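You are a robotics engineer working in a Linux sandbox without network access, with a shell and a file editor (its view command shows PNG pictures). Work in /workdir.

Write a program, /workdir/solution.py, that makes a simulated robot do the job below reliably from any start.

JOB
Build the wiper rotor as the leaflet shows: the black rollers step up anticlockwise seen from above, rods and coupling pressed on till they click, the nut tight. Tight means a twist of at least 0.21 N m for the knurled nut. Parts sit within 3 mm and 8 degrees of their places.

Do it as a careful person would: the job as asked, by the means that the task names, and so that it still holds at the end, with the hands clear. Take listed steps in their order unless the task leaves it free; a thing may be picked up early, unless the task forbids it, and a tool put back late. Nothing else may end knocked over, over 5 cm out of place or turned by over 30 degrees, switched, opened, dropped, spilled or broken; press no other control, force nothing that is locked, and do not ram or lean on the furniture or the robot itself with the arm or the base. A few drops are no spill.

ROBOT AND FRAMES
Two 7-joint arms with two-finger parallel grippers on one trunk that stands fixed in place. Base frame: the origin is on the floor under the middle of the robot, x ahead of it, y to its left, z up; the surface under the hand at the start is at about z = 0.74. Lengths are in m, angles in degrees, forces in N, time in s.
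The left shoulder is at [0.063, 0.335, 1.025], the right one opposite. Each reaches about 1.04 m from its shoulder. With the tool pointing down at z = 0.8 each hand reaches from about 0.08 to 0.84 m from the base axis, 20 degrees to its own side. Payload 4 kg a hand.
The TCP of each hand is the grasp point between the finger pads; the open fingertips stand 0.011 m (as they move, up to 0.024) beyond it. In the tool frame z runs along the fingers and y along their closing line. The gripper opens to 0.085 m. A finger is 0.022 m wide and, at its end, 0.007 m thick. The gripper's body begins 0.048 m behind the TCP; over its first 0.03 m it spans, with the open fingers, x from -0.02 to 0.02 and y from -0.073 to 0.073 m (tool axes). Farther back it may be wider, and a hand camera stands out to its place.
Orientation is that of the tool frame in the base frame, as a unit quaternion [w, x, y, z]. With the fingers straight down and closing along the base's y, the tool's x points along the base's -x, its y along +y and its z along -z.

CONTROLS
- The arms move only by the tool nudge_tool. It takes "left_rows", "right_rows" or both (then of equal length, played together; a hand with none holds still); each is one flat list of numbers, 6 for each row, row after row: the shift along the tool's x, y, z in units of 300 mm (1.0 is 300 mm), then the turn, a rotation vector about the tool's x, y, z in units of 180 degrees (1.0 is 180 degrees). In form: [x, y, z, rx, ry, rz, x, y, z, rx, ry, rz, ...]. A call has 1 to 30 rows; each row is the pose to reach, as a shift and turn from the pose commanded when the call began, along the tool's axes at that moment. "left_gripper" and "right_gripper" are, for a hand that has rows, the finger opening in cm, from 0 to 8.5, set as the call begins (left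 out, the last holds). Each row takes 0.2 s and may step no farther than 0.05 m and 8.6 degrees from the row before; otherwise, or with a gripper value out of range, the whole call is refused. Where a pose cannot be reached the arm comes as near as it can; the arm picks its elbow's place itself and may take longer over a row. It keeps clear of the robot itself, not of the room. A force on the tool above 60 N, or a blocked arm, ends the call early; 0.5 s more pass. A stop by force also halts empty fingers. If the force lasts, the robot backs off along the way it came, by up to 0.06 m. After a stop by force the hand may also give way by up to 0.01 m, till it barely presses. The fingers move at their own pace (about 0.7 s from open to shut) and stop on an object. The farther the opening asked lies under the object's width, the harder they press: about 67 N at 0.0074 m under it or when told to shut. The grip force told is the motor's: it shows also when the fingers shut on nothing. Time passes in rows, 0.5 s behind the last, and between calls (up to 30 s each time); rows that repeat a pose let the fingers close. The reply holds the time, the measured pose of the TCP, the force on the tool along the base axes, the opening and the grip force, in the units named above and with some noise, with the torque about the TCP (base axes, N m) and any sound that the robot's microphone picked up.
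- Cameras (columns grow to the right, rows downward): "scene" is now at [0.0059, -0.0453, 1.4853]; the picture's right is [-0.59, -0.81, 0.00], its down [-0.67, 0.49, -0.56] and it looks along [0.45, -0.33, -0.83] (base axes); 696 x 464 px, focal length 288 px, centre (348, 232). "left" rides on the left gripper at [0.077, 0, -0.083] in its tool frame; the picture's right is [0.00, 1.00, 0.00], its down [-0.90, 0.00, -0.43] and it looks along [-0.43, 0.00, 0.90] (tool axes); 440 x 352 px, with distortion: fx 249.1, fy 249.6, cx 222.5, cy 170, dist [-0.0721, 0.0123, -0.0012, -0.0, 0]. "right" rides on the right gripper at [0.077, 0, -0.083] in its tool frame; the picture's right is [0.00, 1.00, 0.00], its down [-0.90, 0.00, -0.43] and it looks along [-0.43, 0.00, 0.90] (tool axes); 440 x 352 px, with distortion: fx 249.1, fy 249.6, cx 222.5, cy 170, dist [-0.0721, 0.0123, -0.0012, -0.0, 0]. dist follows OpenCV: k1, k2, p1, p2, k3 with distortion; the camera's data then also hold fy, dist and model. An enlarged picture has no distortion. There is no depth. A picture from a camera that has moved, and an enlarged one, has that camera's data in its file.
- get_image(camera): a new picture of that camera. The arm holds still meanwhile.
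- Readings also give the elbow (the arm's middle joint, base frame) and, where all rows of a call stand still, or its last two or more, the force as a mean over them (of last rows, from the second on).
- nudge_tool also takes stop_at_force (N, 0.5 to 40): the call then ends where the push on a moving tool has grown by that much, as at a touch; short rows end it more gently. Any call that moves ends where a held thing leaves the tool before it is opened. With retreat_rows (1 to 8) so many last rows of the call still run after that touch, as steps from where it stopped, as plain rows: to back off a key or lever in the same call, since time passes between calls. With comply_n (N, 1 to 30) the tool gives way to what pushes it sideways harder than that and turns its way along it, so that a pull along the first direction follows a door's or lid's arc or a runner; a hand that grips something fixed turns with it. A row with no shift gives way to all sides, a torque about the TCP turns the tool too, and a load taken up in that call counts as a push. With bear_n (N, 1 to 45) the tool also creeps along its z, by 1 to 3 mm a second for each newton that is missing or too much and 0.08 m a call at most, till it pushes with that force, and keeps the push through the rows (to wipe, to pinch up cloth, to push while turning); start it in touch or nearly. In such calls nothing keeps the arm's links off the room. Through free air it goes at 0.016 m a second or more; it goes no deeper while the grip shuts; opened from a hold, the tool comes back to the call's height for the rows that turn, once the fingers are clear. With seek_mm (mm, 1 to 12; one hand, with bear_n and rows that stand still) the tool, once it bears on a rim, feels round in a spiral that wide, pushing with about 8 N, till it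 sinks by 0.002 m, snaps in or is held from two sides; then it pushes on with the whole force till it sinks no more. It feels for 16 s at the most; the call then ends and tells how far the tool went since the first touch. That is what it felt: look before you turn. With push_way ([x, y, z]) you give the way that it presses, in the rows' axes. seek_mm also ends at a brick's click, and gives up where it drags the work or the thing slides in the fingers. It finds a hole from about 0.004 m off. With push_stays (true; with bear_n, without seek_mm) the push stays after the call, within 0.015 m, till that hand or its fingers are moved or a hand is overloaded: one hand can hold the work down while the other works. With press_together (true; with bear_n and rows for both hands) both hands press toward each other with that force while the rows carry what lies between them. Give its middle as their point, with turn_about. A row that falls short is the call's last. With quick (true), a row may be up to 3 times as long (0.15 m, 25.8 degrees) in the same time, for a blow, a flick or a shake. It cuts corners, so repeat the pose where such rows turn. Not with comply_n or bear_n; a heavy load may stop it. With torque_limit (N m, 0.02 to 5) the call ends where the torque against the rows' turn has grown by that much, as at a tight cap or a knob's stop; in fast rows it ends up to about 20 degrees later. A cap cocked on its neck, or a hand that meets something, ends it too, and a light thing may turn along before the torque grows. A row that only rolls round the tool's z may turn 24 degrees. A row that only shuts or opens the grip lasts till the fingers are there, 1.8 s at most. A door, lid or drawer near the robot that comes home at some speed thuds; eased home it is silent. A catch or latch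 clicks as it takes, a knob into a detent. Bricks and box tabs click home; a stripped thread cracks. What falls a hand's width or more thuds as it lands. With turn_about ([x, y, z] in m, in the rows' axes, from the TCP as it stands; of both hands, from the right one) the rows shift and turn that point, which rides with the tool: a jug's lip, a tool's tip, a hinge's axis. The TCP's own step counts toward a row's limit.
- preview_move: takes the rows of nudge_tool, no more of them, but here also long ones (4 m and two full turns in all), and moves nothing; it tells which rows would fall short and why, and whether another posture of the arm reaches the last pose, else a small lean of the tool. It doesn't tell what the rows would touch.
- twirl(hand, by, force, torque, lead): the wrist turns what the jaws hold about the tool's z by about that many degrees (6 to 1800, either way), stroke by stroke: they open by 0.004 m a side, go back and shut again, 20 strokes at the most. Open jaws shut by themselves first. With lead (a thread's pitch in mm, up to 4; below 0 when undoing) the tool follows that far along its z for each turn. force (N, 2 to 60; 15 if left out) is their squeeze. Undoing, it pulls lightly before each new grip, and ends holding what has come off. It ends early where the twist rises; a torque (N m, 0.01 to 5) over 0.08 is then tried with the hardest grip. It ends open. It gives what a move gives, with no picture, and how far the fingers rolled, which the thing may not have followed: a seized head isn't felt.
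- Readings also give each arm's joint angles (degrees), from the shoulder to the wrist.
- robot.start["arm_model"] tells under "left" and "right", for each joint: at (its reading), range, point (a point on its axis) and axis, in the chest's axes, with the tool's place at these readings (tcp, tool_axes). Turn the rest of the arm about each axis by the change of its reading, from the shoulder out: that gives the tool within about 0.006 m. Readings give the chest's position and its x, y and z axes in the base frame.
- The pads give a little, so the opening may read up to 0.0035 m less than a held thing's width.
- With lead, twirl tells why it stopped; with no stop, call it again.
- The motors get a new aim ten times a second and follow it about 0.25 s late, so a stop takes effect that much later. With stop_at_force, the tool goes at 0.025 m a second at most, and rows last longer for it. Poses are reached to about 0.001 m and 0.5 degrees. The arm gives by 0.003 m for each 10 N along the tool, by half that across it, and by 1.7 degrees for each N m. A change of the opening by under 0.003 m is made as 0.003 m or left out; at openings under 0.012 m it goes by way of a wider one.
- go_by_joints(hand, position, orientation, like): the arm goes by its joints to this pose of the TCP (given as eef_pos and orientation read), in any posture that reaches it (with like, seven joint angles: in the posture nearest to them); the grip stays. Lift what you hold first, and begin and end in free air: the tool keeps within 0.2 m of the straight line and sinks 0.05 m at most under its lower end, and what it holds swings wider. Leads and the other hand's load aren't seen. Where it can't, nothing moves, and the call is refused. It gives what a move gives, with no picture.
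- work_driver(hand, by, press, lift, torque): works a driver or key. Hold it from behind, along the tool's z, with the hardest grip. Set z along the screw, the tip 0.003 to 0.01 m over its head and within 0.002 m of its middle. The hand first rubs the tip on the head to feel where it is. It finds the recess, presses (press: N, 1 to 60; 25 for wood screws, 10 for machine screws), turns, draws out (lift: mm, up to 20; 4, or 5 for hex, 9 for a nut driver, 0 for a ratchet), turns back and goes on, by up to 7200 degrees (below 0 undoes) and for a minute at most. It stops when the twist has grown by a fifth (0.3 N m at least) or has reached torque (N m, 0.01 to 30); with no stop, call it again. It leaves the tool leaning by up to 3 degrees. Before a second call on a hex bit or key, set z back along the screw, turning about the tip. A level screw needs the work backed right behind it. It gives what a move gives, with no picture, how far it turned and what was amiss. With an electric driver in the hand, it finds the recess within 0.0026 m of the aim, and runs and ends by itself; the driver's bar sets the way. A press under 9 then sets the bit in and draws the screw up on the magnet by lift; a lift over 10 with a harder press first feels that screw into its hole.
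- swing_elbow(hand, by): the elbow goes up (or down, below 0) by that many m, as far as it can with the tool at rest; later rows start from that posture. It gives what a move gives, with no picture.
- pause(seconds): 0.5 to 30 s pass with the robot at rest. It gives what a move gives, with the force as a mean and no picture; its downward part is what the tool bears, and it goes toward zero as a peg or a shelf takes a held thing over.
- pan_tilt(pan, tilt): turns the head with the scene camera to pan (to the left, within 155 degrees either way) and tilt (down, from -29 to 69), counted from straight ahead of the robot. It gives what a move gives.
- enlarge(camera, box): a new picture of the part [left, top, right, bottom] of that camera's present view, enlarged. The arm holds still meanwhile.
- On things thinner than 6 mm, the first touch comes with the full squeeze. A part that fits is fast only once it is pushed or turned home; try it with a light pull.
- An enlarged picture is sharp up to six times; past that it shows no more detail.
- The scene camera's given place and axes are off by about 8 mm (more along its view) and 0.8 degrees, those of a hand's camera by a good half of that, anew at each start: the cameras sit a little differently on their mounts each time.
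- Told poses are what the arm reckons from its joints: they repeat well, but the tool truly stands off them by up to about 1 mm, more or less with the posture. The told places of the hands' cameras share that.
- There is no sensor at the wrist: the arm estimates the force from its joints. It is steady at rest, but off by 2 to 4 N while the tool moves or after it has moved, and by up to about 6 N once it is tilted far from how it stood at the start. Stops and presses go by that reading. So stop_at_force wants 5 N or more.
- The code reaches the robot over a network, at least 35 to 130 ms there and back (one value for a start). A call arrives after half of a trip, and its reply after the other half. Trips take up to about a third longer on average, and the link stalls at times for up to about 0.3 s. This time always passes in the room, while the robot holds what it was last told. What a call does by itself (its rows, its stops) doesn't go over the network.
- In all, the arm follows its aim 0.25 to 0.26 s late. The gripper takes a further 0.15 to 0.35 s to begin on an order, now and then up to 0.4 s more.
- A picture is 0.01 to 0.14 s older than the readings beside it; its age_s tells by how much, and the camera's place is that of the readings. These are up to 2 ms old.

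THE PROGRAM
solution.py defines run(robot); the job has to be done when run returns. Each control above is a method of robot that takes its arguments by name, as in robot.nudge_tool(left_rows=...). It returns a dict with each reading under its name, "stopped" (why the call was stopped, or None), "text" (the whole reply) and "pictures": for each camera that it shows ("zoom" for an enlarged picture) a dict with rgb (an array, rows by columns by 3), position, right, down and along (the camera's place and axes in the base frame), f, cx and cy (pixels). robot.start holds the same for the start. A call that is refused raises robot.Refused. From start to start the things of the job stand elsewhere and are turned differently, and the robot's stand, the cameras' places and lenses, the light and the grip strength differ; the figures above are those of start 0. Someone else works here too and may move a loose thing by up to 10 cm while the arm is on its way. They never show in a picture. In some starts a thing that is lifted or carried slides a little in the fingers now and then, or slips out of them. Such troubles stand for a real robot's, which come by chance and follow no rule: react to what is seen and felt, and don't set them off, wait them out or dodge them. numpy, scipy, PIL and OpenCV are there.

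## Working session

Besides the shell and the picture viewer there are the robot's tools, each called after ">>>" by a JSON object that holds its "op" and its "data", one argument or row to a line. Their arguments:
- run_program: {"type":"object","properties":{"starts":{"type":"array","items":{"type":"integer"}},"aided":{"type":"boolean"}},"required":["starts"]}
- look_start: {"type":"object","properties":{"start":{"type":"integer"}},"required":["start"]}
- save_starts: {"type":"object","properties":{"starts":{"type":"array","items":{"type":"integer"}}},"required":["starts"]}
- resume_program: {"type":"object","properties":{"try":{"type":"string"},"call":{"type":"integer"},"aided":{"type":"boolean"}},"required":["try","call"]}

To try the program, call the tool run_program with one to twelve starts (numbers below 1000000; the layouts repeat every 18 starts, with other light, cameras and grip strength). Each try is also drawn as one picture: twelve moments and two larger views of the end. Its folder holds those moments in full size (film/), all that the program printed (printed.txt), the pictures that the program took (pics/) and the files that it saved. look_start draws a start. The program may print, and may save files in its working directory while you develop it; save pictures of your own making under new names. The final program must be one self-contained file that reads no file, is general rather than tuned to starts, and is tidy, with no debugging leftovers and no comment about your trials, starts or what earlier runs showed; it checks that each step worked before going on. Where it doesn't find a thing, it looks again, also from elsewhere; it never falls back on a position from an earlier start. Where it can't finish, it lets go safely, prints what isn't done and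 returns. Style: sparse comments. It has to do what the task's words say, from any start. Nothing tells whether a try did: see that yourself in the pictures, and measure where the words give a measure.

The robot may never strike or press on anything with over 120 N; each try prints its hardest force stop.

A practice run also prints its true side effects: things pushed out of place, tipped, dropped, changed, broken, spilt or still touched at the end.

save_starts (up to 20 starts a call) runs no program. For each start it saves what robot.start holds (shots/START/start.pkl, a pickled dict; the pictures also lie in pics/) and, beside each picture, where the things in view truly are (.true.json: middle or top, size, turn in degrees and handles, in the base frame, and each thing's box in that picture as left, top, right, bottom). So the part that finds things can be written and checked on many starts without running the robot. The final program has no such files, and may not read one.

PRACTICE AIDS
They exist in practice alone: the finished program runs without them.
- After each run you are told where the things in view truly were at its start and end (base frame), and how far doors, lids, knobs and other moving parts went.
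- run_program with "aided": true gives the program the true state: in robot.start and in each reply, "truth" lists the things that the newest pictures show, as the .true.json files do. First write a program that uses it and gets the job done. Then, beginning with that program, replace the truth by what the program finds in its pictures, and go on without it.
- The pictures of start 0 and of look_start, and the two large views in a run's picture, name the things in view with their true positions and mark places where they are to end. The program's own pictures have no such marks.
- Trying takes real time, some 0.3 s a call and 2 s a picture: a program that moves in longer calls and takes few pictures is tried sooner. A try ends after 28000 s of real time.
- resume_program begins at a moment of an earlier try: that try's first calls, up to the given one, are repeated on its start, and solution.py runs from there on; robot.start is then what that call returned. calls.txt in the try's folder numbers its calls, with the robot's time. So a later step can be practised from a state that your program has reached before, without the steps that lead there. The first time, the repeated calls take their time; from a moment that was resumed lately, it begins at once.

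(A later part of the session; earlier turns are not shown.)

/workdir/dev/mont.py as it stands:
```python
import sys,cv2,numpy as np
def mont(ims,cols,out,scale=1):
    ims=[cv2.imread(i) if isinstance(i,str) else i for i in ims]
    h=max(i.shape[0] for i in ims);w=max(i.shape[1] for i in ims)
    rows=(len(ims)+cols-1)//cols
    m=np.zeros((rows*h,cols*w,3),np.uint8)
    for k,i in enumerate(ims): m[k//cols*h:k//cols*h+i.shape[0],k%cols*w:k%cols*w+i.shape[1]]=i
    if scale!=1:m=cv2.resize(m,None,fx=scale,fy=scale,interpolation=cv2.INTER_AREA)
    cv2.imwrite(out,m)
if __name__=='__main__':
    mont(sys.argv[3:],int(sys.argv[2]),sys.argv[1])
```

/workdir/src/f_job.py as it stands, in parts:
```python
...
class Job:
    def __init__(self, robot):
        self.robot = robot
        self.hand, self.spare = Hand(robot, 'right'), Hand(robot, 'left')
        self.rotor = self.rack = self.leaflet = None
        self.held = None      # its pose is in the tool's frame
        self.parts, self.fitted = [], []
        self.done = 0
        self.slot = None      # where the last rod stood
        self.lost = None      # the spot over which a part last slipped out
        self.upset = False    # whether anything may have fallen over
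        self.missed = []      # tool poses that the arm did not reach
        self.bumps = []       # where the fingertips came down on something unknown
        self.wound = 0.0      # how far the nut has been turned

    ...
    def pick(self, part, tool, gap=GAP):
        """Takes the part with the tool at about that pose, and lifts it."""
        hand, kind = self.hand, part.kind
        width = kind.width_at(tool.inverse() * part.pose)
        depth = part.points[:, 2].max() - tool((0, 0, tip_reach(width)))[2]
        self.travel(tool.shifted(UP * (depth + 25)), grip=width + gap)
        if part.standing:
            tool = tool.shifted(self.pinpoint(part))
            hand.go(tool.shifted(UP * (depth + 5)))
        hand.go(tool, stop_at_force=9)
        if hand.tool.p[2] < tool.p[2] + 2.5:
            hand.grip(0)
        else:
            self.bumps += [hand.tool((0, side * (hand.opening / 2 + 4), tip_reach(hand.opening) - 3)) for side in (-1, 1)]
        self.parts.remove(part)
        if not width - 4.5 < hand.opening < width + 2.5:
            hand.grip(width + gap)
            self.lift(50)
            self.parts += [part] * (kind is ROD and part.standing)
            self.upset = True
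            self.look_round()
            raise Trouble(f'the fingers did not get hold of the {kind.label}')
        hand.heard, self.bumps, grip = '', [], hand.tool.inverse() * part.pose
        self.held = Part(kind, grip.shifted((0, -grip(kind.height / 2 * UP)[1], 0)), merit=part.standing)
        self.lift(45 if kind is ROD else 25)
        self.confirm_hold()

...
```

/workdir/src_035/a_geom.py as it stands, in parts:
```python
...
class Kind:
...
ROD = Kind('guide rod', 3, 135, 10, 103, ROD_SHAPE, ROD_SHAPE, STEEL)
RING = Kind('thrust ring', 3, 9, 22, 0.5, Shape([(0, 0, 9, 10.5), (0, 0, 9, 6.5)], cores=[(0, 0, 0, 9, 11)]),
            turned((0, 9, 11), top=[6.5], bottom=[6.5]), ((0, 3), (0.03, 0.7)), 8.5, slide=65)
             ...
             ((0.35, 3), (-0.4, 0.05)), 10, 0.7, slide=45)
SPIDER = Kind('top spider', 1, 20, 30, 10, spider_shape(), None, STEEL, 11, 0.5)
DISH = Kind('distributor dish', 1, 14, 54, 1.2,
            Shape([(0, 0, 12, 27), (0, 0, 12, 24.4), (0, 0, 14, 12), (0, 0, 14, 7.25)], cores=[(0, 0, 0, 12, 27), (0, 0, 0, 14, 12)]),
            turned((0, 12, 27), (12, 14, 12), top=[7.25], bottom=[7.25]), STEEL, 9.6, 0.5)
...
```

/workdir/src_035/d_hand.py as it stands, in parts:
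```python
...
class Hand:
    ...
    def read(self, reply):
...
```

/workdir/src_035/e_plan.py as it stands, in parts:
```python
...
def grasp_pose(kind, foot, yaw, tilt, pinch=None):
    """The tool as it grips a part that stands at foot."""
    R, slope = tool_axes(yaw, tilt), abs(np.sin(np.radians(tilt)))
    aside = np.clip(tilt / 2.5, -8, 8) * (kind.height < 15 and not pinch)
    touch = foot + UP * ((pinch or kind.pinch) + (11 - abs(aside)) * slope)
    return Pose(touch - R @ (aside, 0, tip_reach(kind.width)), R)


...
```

```bash
cd /workdir && grep -E "^==|pinpoint|grip<pick" runs/035_start122/log.txt | sed 's/  */ /g' | cut -c1-110 | head -50 | paste - - - | cut -c1-230; for d in runs/035_start* runs/025_start*; do sed -n '/^== top spider/,/^== dist/p' $d/log.txt | grep -E "pinpoint|grip<pick" | head -2 | sed 's/  */ /g; s/\[ /[/g' | awk '{printf "%s %s %s %s %s | ", $3,$4,$5,$6, ($1 ~ /play/ ? $9 " " $10" "$11" "$12" "$13 : "")} END{print ""}'; done
```

```text
== calibrating the camera cpu 5	== guide rod A cpu 13	 [5] fit pinpoint [ 624.2 -183.5 740.2] y -0.0 d [ 0.1 -0.1 0.2] [-0. -0. -0.] sup 0.97
play<grip<pick t=70.6 [ 623.8 -183.4 867.7] F [-1.3 0. -0.9] w 9.5 g 61 	== guide rod B cpu 13	 [9] fit pinpoint [ 624.3 -243.8 740.2] y -0.0 d [-0. -0.3 0.2] [-0. -0. -0.] sup 0.95
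play<grip<pick t=94.9 [ 623.9 -244.1 867.9] F [-1.4 0.7 0.7] w 9.5 g 62 	== guide rod C cpu 14	 [13] fit pinpoint [ 624.5 -303.6 740.2] y -0.0 d [-0. -0.1 0.2] [-0. -0. -0.] sup 0.98
play<grip<pick t=134.8 [ 624.2 -303.8 867.3] F [-0.9 1. -0.2] w 9.9 g 62 	== thrust ring on rod A cpu 15	 [17] fit pinpoint [509.1 22.6 740. ] y 0.0 d [0. 0. 0.] [0. 0. 0.] sup 0.00
 [18] fit pinpoint [435.3 86.6 740.9] y -0.0 d [0.2 0.8 0.9] [-0. 0. -0.] sup 0.99	play<grip<pick t=189.8 [435.7 87. 765.6] F [-0.7 0.5 1.5] w 21.3 g 62 	== thrust ring on rod B cpu 29
 [22] fit pinpoint [ 537.2 -122.7 741. ] y -0.0 d [ 0.7 -0. 1. ] [-0. 0. -0.] sup 0.99	play<grip<pick t=217.6 [ 537.1 -123.2 765.1] F [-0.5 0.5 0.8] w 21.7 g 62 	== thrust ring on rod C cpu 31
 [26] fit pinpoint [494.4 129.4 741. ] y -0.0 d [0.5 0.2 1. ] [-0. 0. -0.] sup 0.99	play<grip<pick t=246.5 [494.7 129.3 764.6] F [-1.1 0.9 0.5] w 22.0 g 62 	== black roller in layer 1 of rod A cpu 32
 [30] fit pinpoint [346.6 144.4 740.4] y -0.0 d [0.5 0. 0.4] [-0. 0. -0.] sup 0.97	play<grip<pick t=281.1 [356.3 147.7 769.2] F [ 0.2 -0.1 0. ] w 25.5 g 62 	== white roller in layer 1 of rod B cpu 34
 [34] fit pinpoint [277.8 -58.7 740.6] y -0.0 d [0.6 0.6 0.6] [-0. 0. -0.] sup 0.96	play<grip<pick t=314.6 [278.1 -58.4 778.2] F [-0.1 0. 0.6] w 25.1 g 62 	== white roller in layer 1 of rod C cpu 36
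 [38] fit pinpoint [377.1 64. 740.7] y -0.0 d [0.6 0.7 0.7] [-0. 0. -0.] sup 0.96	play<grip<pick t=344.4 [377.9 64.4 778.3] F [-0.9 -0.7 1. ] w 25.5 g 62 	== white roller in layer 2 of rod A cpu 37
 [42] fit pinpoint [286.7 -0.6 740.7] y -0.0 d [0.4 0.5 0.7] [-0. 0. -0.] sup 0.96	play<grip<pick t=378.0 [287.5 1.9 779. ] F [-0.4 -0.6 0.8] w 25.8 g 61 	== black roller in layer 2 of rod B cpu 39
 [46] fit pinpoint [621.7 -96.6 740.4] y -0.0 d [0.1 0.2 0.4] [-0. 0. -0.] sup 0.98	play<grip<pick t=406.7 [622.3 -96.8 766.8] F [-0.8 -0.3 -0.3] w 25.1 g 62 	== white roller in layer 2 of rod C cpu 40
 [50] fit pinpoint [546.9 -66.4 740.6] y -0.0 d [0.3 0.3 0.6] [-0. 0. -0.] sup 0.95	play<grip<pick t=436.0 [546.5 -67. 777.8] F [-1.5 -0.2 1.5] w 25.8 g 62 	== white roller in layer 3 of rod A cpu 41
 [54] fit pinpoint [291.8 60.1 740.8] y -0.0 d [0.5 0.4 0.8] [-0. 0. -0.] sup 0.99	play<grip<pick t=467.6 [292.4 60.4 778. ] F [0.2 0.7 1.1] w 25.5 g 62 	== white roller in layer 3 of rod B cpu 42
 [58] fit pinpoint [ 447.6 -243.2 740.8] y -0.0 d [ 0.4 -0.2 0.8] [-0. 0. -0.] sup 0.96	play<grip<pick t=494.6 [ 448.2 -244. 778.4] F [-0.3 -1.1 0.9] w 25.1 g 62 	== black roller in layer 3 of rod C cpu 42
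 [62] fit pinpoint [594. 106.7 740.4] y -0.0 d [ 0.2 -0.1 0.4] [-0. 0. -0.] sup 0.98	play<grip<pick t=522.9 [593.9 106.4 767.1] F [-0.7 -0.5 0.7] w 25.1 g 62 	== top spider cpu 44
 [66] fit pinpoint [ 274.3 -308.6 741.2] y 106.2 d [-0.8 -0.6 1.2] [0. 0. 0.] sup 0.93	play<grip<pick t=553.0 [ 283.7 -311.3 782.2] F [ 0.1 0.4 16.6] w 0.0 g 52 	
pinpoint [375.8 -276.1 740.4]  | [378.1 -276.8 773.6] F 1.3] w 29.6 g 38 | 
pinpoint [426.8 -393.5 740.9]  | [426.5 -393.4 773.5] F 2.2] w 30.0 g 40 | 
pinpoint [579.1 -418.9 740.9]  | [580.1 -416.3 774.6] F 0.9] w 29.4 g 48 | 
pinpoint [289.2 -11.2 740.5]  | [289.8 -11.8 773.2] F 1.5] w 30.1 g 36 | 
pinpoint [490.8 -289.2 740.5]  | [488.3 -289.5 774.2] F 1.5] w 30.0 g 33 | 
pinpoint [306.6 -308. 740.2]  | [310.3 -305.5 775.4] F 3.5] w 29.6 g 56 | 
pinpoint [506.2 -308.8 741.3]  | [506.7 -309.2 774.1] F -1. ] w 29.9 g | 
pinpoint [404.4 -444.2 740.9]  | [405.9 -439.6 775.5] F 1.6] w 29.3 g 53 | 
pinpoint [384.9 -504.2 740.3]  | [384.3 -504.8 772.9] F 0. ] w 29.5 g | 
pinpoint [449.1 -309.2 740.5]  | [449. -308.9 773.8] F 1.7] w 30.0 g 46 | 
pinpoint [274.3 -308.6 741.2]  | [283.7 -311.3 782.2] F 16.6] w 0.0 g 52 | 
pinpoint [423.9 -153.2 739.9]  | [423.3 -153.1 772.6] F -1.7] w 29.5 g 39 | 
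pinpoint [491.9 -328.8 741.  | [491. -333. 774.8] F 0.9] w 30.0 g 52 | 
pinpoint [449.5 -308.9 740.8]  | [449.7 -308.7 774.1] F 1.5] w 30.1 g 33 | 
pinpoint [455.2 -198.4 741.5]  | [455.2 -198.6 774.2] F 0.3] w 29.9 g 57 | 
pinpoint [490.6 -328.4 741.4]  | [489.3 -333.3 775.8] F -0.1] w 29.9 g 65 | 
pinpoint [393. -135.7 740.3]  | [392.3 -136.1 773.2] F 1. ] w 29.7 g | 
pinpoint [568.6 -425.1 740.3]  | [570.1 -423.3 773.9] F -0.1] w 30.0 g 48 | 
pinpoint [578.8 -419. 740.3]  | [579.2 -416.7 775. ] 1.7 1.3] w 29.3 g | 

pinpoint [490.9 -290. 740.6]  | [488.5 -289.9 774.4] F 1.4] w 30.1 g 43 | 
pinpoint [305.4 -310.5 740.8]  | [308.9 -307.9 775.7] F -0.6] w 29.6 g 42 | 
pinpoint [508.2 -309.9 740.8]  | [509.3 -309.7 773.5] F 0.4] w 30.0 g 32 | 
pinpoint [447.7 -307. 740.8]  | [447.9 -306.7 774.2] F 0.1] w 30.1 g 32 | 
```

```bash
cd /workdir && python dev/mont.py /tmp/m.png 3 runs/035_start122/o0{66,67,70}.jpg; ls runs/035_start122/film
```

```text
00_0s.png
01_45s.png
02_93s.png
03_146s.png
04_207s.png
05_289s.png
06_448s.png
07_632s.png
08_805s.png
09_943s.png
10_1232s.png
11_1406s.png
```

View /tmp/m.png

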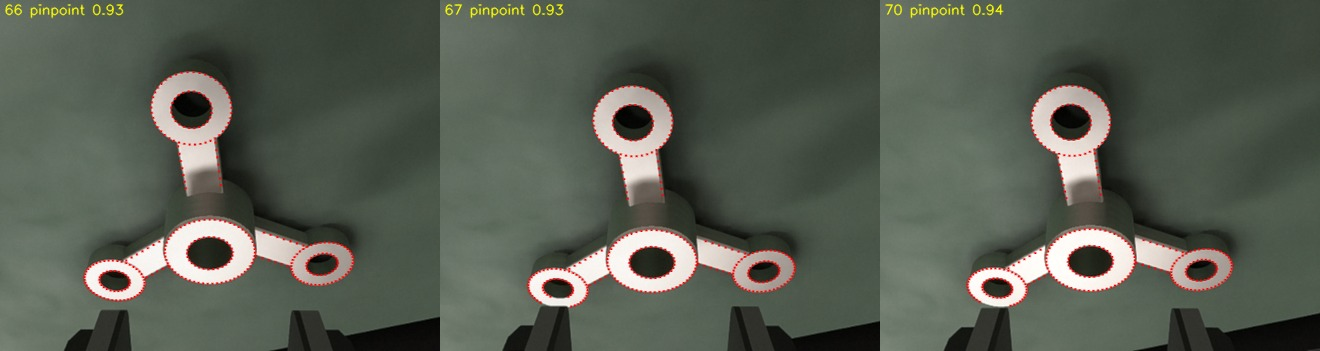

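```bash
cd /workdir && python - <<'E'
p='src/e_plan.py';s=open(p).read()
s=s.replace("(kind.height < 15 and not pinch)","(kind in (RING, SPIDER, DISH) and not pinch)")
s=s.replace('''    """The tool as it grips a part that stands at foot."""''','''    """The tool as it grips a part that stands at foot; a low part is taken near the pads' lower corner."""''')
open(p,'w').write(s)
p='src/a_geom.py';s=open(p).read()
s=s.replace("Kind('top spider', 1, 20, 30, 10,","Kind('top spider', 1, 20, 30, 8.5,")
open(p,'w').write(s)
p='src/f_job.py';s=open(p).read()
s=s.replace('''            self.parts += [part] * (kind is ROD and part.standing)
''','''            self.parts += [part] * (kind is ROD and part.standing)
            self.missed.append(tool)
''')
s=s.replace("# tool poses that the arm did not reach","# tool poses that did not work out")
open(p,'w').write(s)
E
for s in 112 113 120 121 123; do echo "## $s"; grep -B3 -A0 -E "^PRINT.*(not where|left the fingers|cut short)" runs/035_start$s/log.txt | grep -vE "^(  stock|  round|--|jump.*11[12][0-9]\.)" | sed 's/array//g; s/  */ /g' | cut -c1-170; grep -E "fit pinpoint.*sup 0\.[0-6]" runs/035_start$s/log.txt | cut -c1-120; done
```

```text
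## 112
jump<travel<carry t=112.8 [ 723.5 -293.7 916.7] F [-0.2 0. -1.7] w 10.0 g 38 [ 4 56 2 39 -2 84 -95]
play<go<travel t=114.0 [ 723.2 -293.9 968.8] F [-1.6 -0.1 -1.7] w 10.0 g 38 
jump<travel<carry t=117.4 [ 531. -250.3 970.5] F [ 0.3 -0.1 -0.6] w 0.0 g 31 hand): the held thing left the tool; the commanded pose is n [ 11 26 2 86 -1 67 -101]
PRINT guide rod B: the move was cut short
play<go<lift t=311.1 [ 412.1 -234.2 811.6] F [ 0. -0.5 -0.1] w 9.6 g 38 
 landing 90 (([ 436.5, -145.8, 765.4]), ([ -1.5, 8.6, -99.6]))
play<go<travel t=319.5 [ 412.4 -234.6 901.9] F [-0.7 -0.4 0.1] w 0.0 g 31 4 (right hand): the held thing left the tool; the commanded 
PRINT guide rod C: the move was cut short
 identified 0.93 askew False
 examine white roller 0 [731.1 62.1 758. ] 1.00 views 139 142 -> (0, ([731.5, 63.5, 757.5]), 100, 0)
PRINT white roller in layer 3 of rod A: the white roller is not where it was
  [81] fit pinpoint [709.   13.9 740. ] y 0.0 d [0. 0. 0.] [0. 0. 0.] sup 0.00
## 113
PRINT white roller in layer 2 of rod A: the white roller is not where it was
  [41] fit pinpoint [316.9  -7.3 740. ] y -0.0 d [ 0.   0.1 -0. ] [-0. -0. -0.] sup 0.13
## 120
play<go<pick t=126.3 [ 674.5 -404.6 866.7] F [-1.6 -1. 1.5] w 24.5 g 0 
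play<grip<pick t=127.9 [ 674.5 -404.6 866.9] F [-1.3 -1.1 1.6] w 9.5 g 66 
play<go<lift t=129.2 [ 674.9 -404.7 912.1] F [-1.1 0.7 -1.1] w 0.0 g 53 3 (right hand): the held thing left the tool; the commanded 
PRINT guide rod C: the guide rod has left the fingers
jump<travel<carry t=457.0 [ 336.8 -117.9 816.5] F [-0.8 0.3 -0.3] w 25.6 g 66 [ 38 27 1 123 -1 30 -72]
play<go<travel t=458.8 [ 336.5 -116.9 970.3] F [-0.4 -0.5 -2.2] w 25.6 g 66 
jump<travel<carry t=460.7 [ 467.7 -100.6 974. ] F [-0.6 0. 0.1] w 0.0 g 51 hand): the held thing left the tool; the commanded pose is n heard: thud [ 30 25 1 88 -1 68 -65
PRINT black roller in layer 2 of rod B: the move was cut short
play<go<travel t=769.6 [ 621.3 -255.5 818.2] F [-1.8 0.9 -1.8] w 31.7 g 65 
jump<travel<carry t=771.8 [ 620.9 -255.3 817.9] F [ 0.7 -0.1 -1.1] w 31.7 g 65 [ 7 48 -1 78 1 55 30]
play<go<travel t=773.6 [ 622. -255.7 963.5] F [-1.8 0.5 -0.6] w 0.0 g 48 6 (right hand): the held thing left the tool; the commanded heard: thud
PRINT knurled nut: the move was cut short
## 121
play<go<pick t=92.2 [ 725.8 -345.8 867.2] F [-0.2 -0.4 0.9] w 23.7 g 0 
play<grip<pick t=93.8 [ 725.9 -345.7 867.2] F [ 0.1 1.5 -0.2] w 10.0 g 46 
play<go<lift t=95.0 [ 725.9 -345.7 912.4] F [-1.2 -1.3 -3.3] w 0.0 g 37 3 (right hand): the held thing left the tool; the commanded 
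PRINT guide rod B: the guide rod has left the fingers
play<go<pick t=164.3 [ 724.8 -346. 866.4] F [-1.8 -0.4 1.6] w 23.7 g 0 
play<grip<pick t=165.8 [ 724.7 -346. 867.4] F [-1.4 -0.5 1.3] w 10.0 g 46 
play<go<lift t=167.1 [ 725.2 -345.9 911.5] F [ 0.2 -0.6 -1. ] w 0.0 g 37 3 (right hand): the held thing left the tool; the commanded 
PRINT guide rod B: the guide rod has left the fingers
play<go<lift t=694.3 [ 656.2 -490.6 792.9] F [ 0.2 -1.1 -3.7] w 30.8 g 46 
play<go<travel t=695.7 [ 655.6 -490.4 819.1] F [ 1. -1.2 -2.7] w 30.8 g 46 
jump<travel<carry t=697.3 [ 615.2 -377. 818. ] F [-1.4 1.5 -0.4] w 0.0 g 36 hand): the held thing left the tool; the commanded pose is n [-5 46 0 80 0 53 5]
PRINT knurled nut: the move was cut short
## 123
PRINT white roller in layer 3 of rod A: the white roller is not where it was
  [53] fit pinpoint [687.7 -47.9 740. ] y -0.0 d [-0.1 -0.1  0. ] [ 0. -0. -0.] sup 0.09
```

```bash
cd /workdir && diff -r src src_035; wc -l src/*.py; cat dev/build.sh
```

```text
diff -r src/a_geom.py src_035/a_geom.py
233c233
< SPIDER = Kind('top spider', 1, 20, 30, 8.5, spider_shape(), None, STEEL, 11, 0.5)
---
> SPIDER = Kind('top spider', 1, 20, 30, 10, spider_shape(), None, STEEL, 11, 0.5)
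diff -r src/e_plan.py src_035/e_plan.py
104c104
<     """The tool as it grips a part that stands at foot; a low part is taken near the pads' lower corner."""
---
>     """The tool as it grips a part that stands at foot."""
106c106
<     aside = np.clip(tilt / 2.5, -8, 8) * (kind in (RING, SPIDER, DISH) and not pinch)
---
>     aside = np.clip(tilt / 2.5, -8, 8) * (kind.height < 15 and not pinch)
diff -r src/f_job.py src_035/f_job.py
92c92
<         self.missed = []      # tool poses that did not work out
---
>         self.missed = []      # tool poses that the arm did not reach
612d611
<             self.missed.append(tool)
  260 src/a_geom.py
  252 src/b_vision.py
  270 src/c_find.py
  183 src/d_hand.py
  161 src/e_plan.py
  889 src/f_job.py
 2015 total
#!/bin/bash
cd /workdir; cat src/*.py "$@" > solution.py; python -c "import ast;ast.parse(open('solution.py').read())"
```

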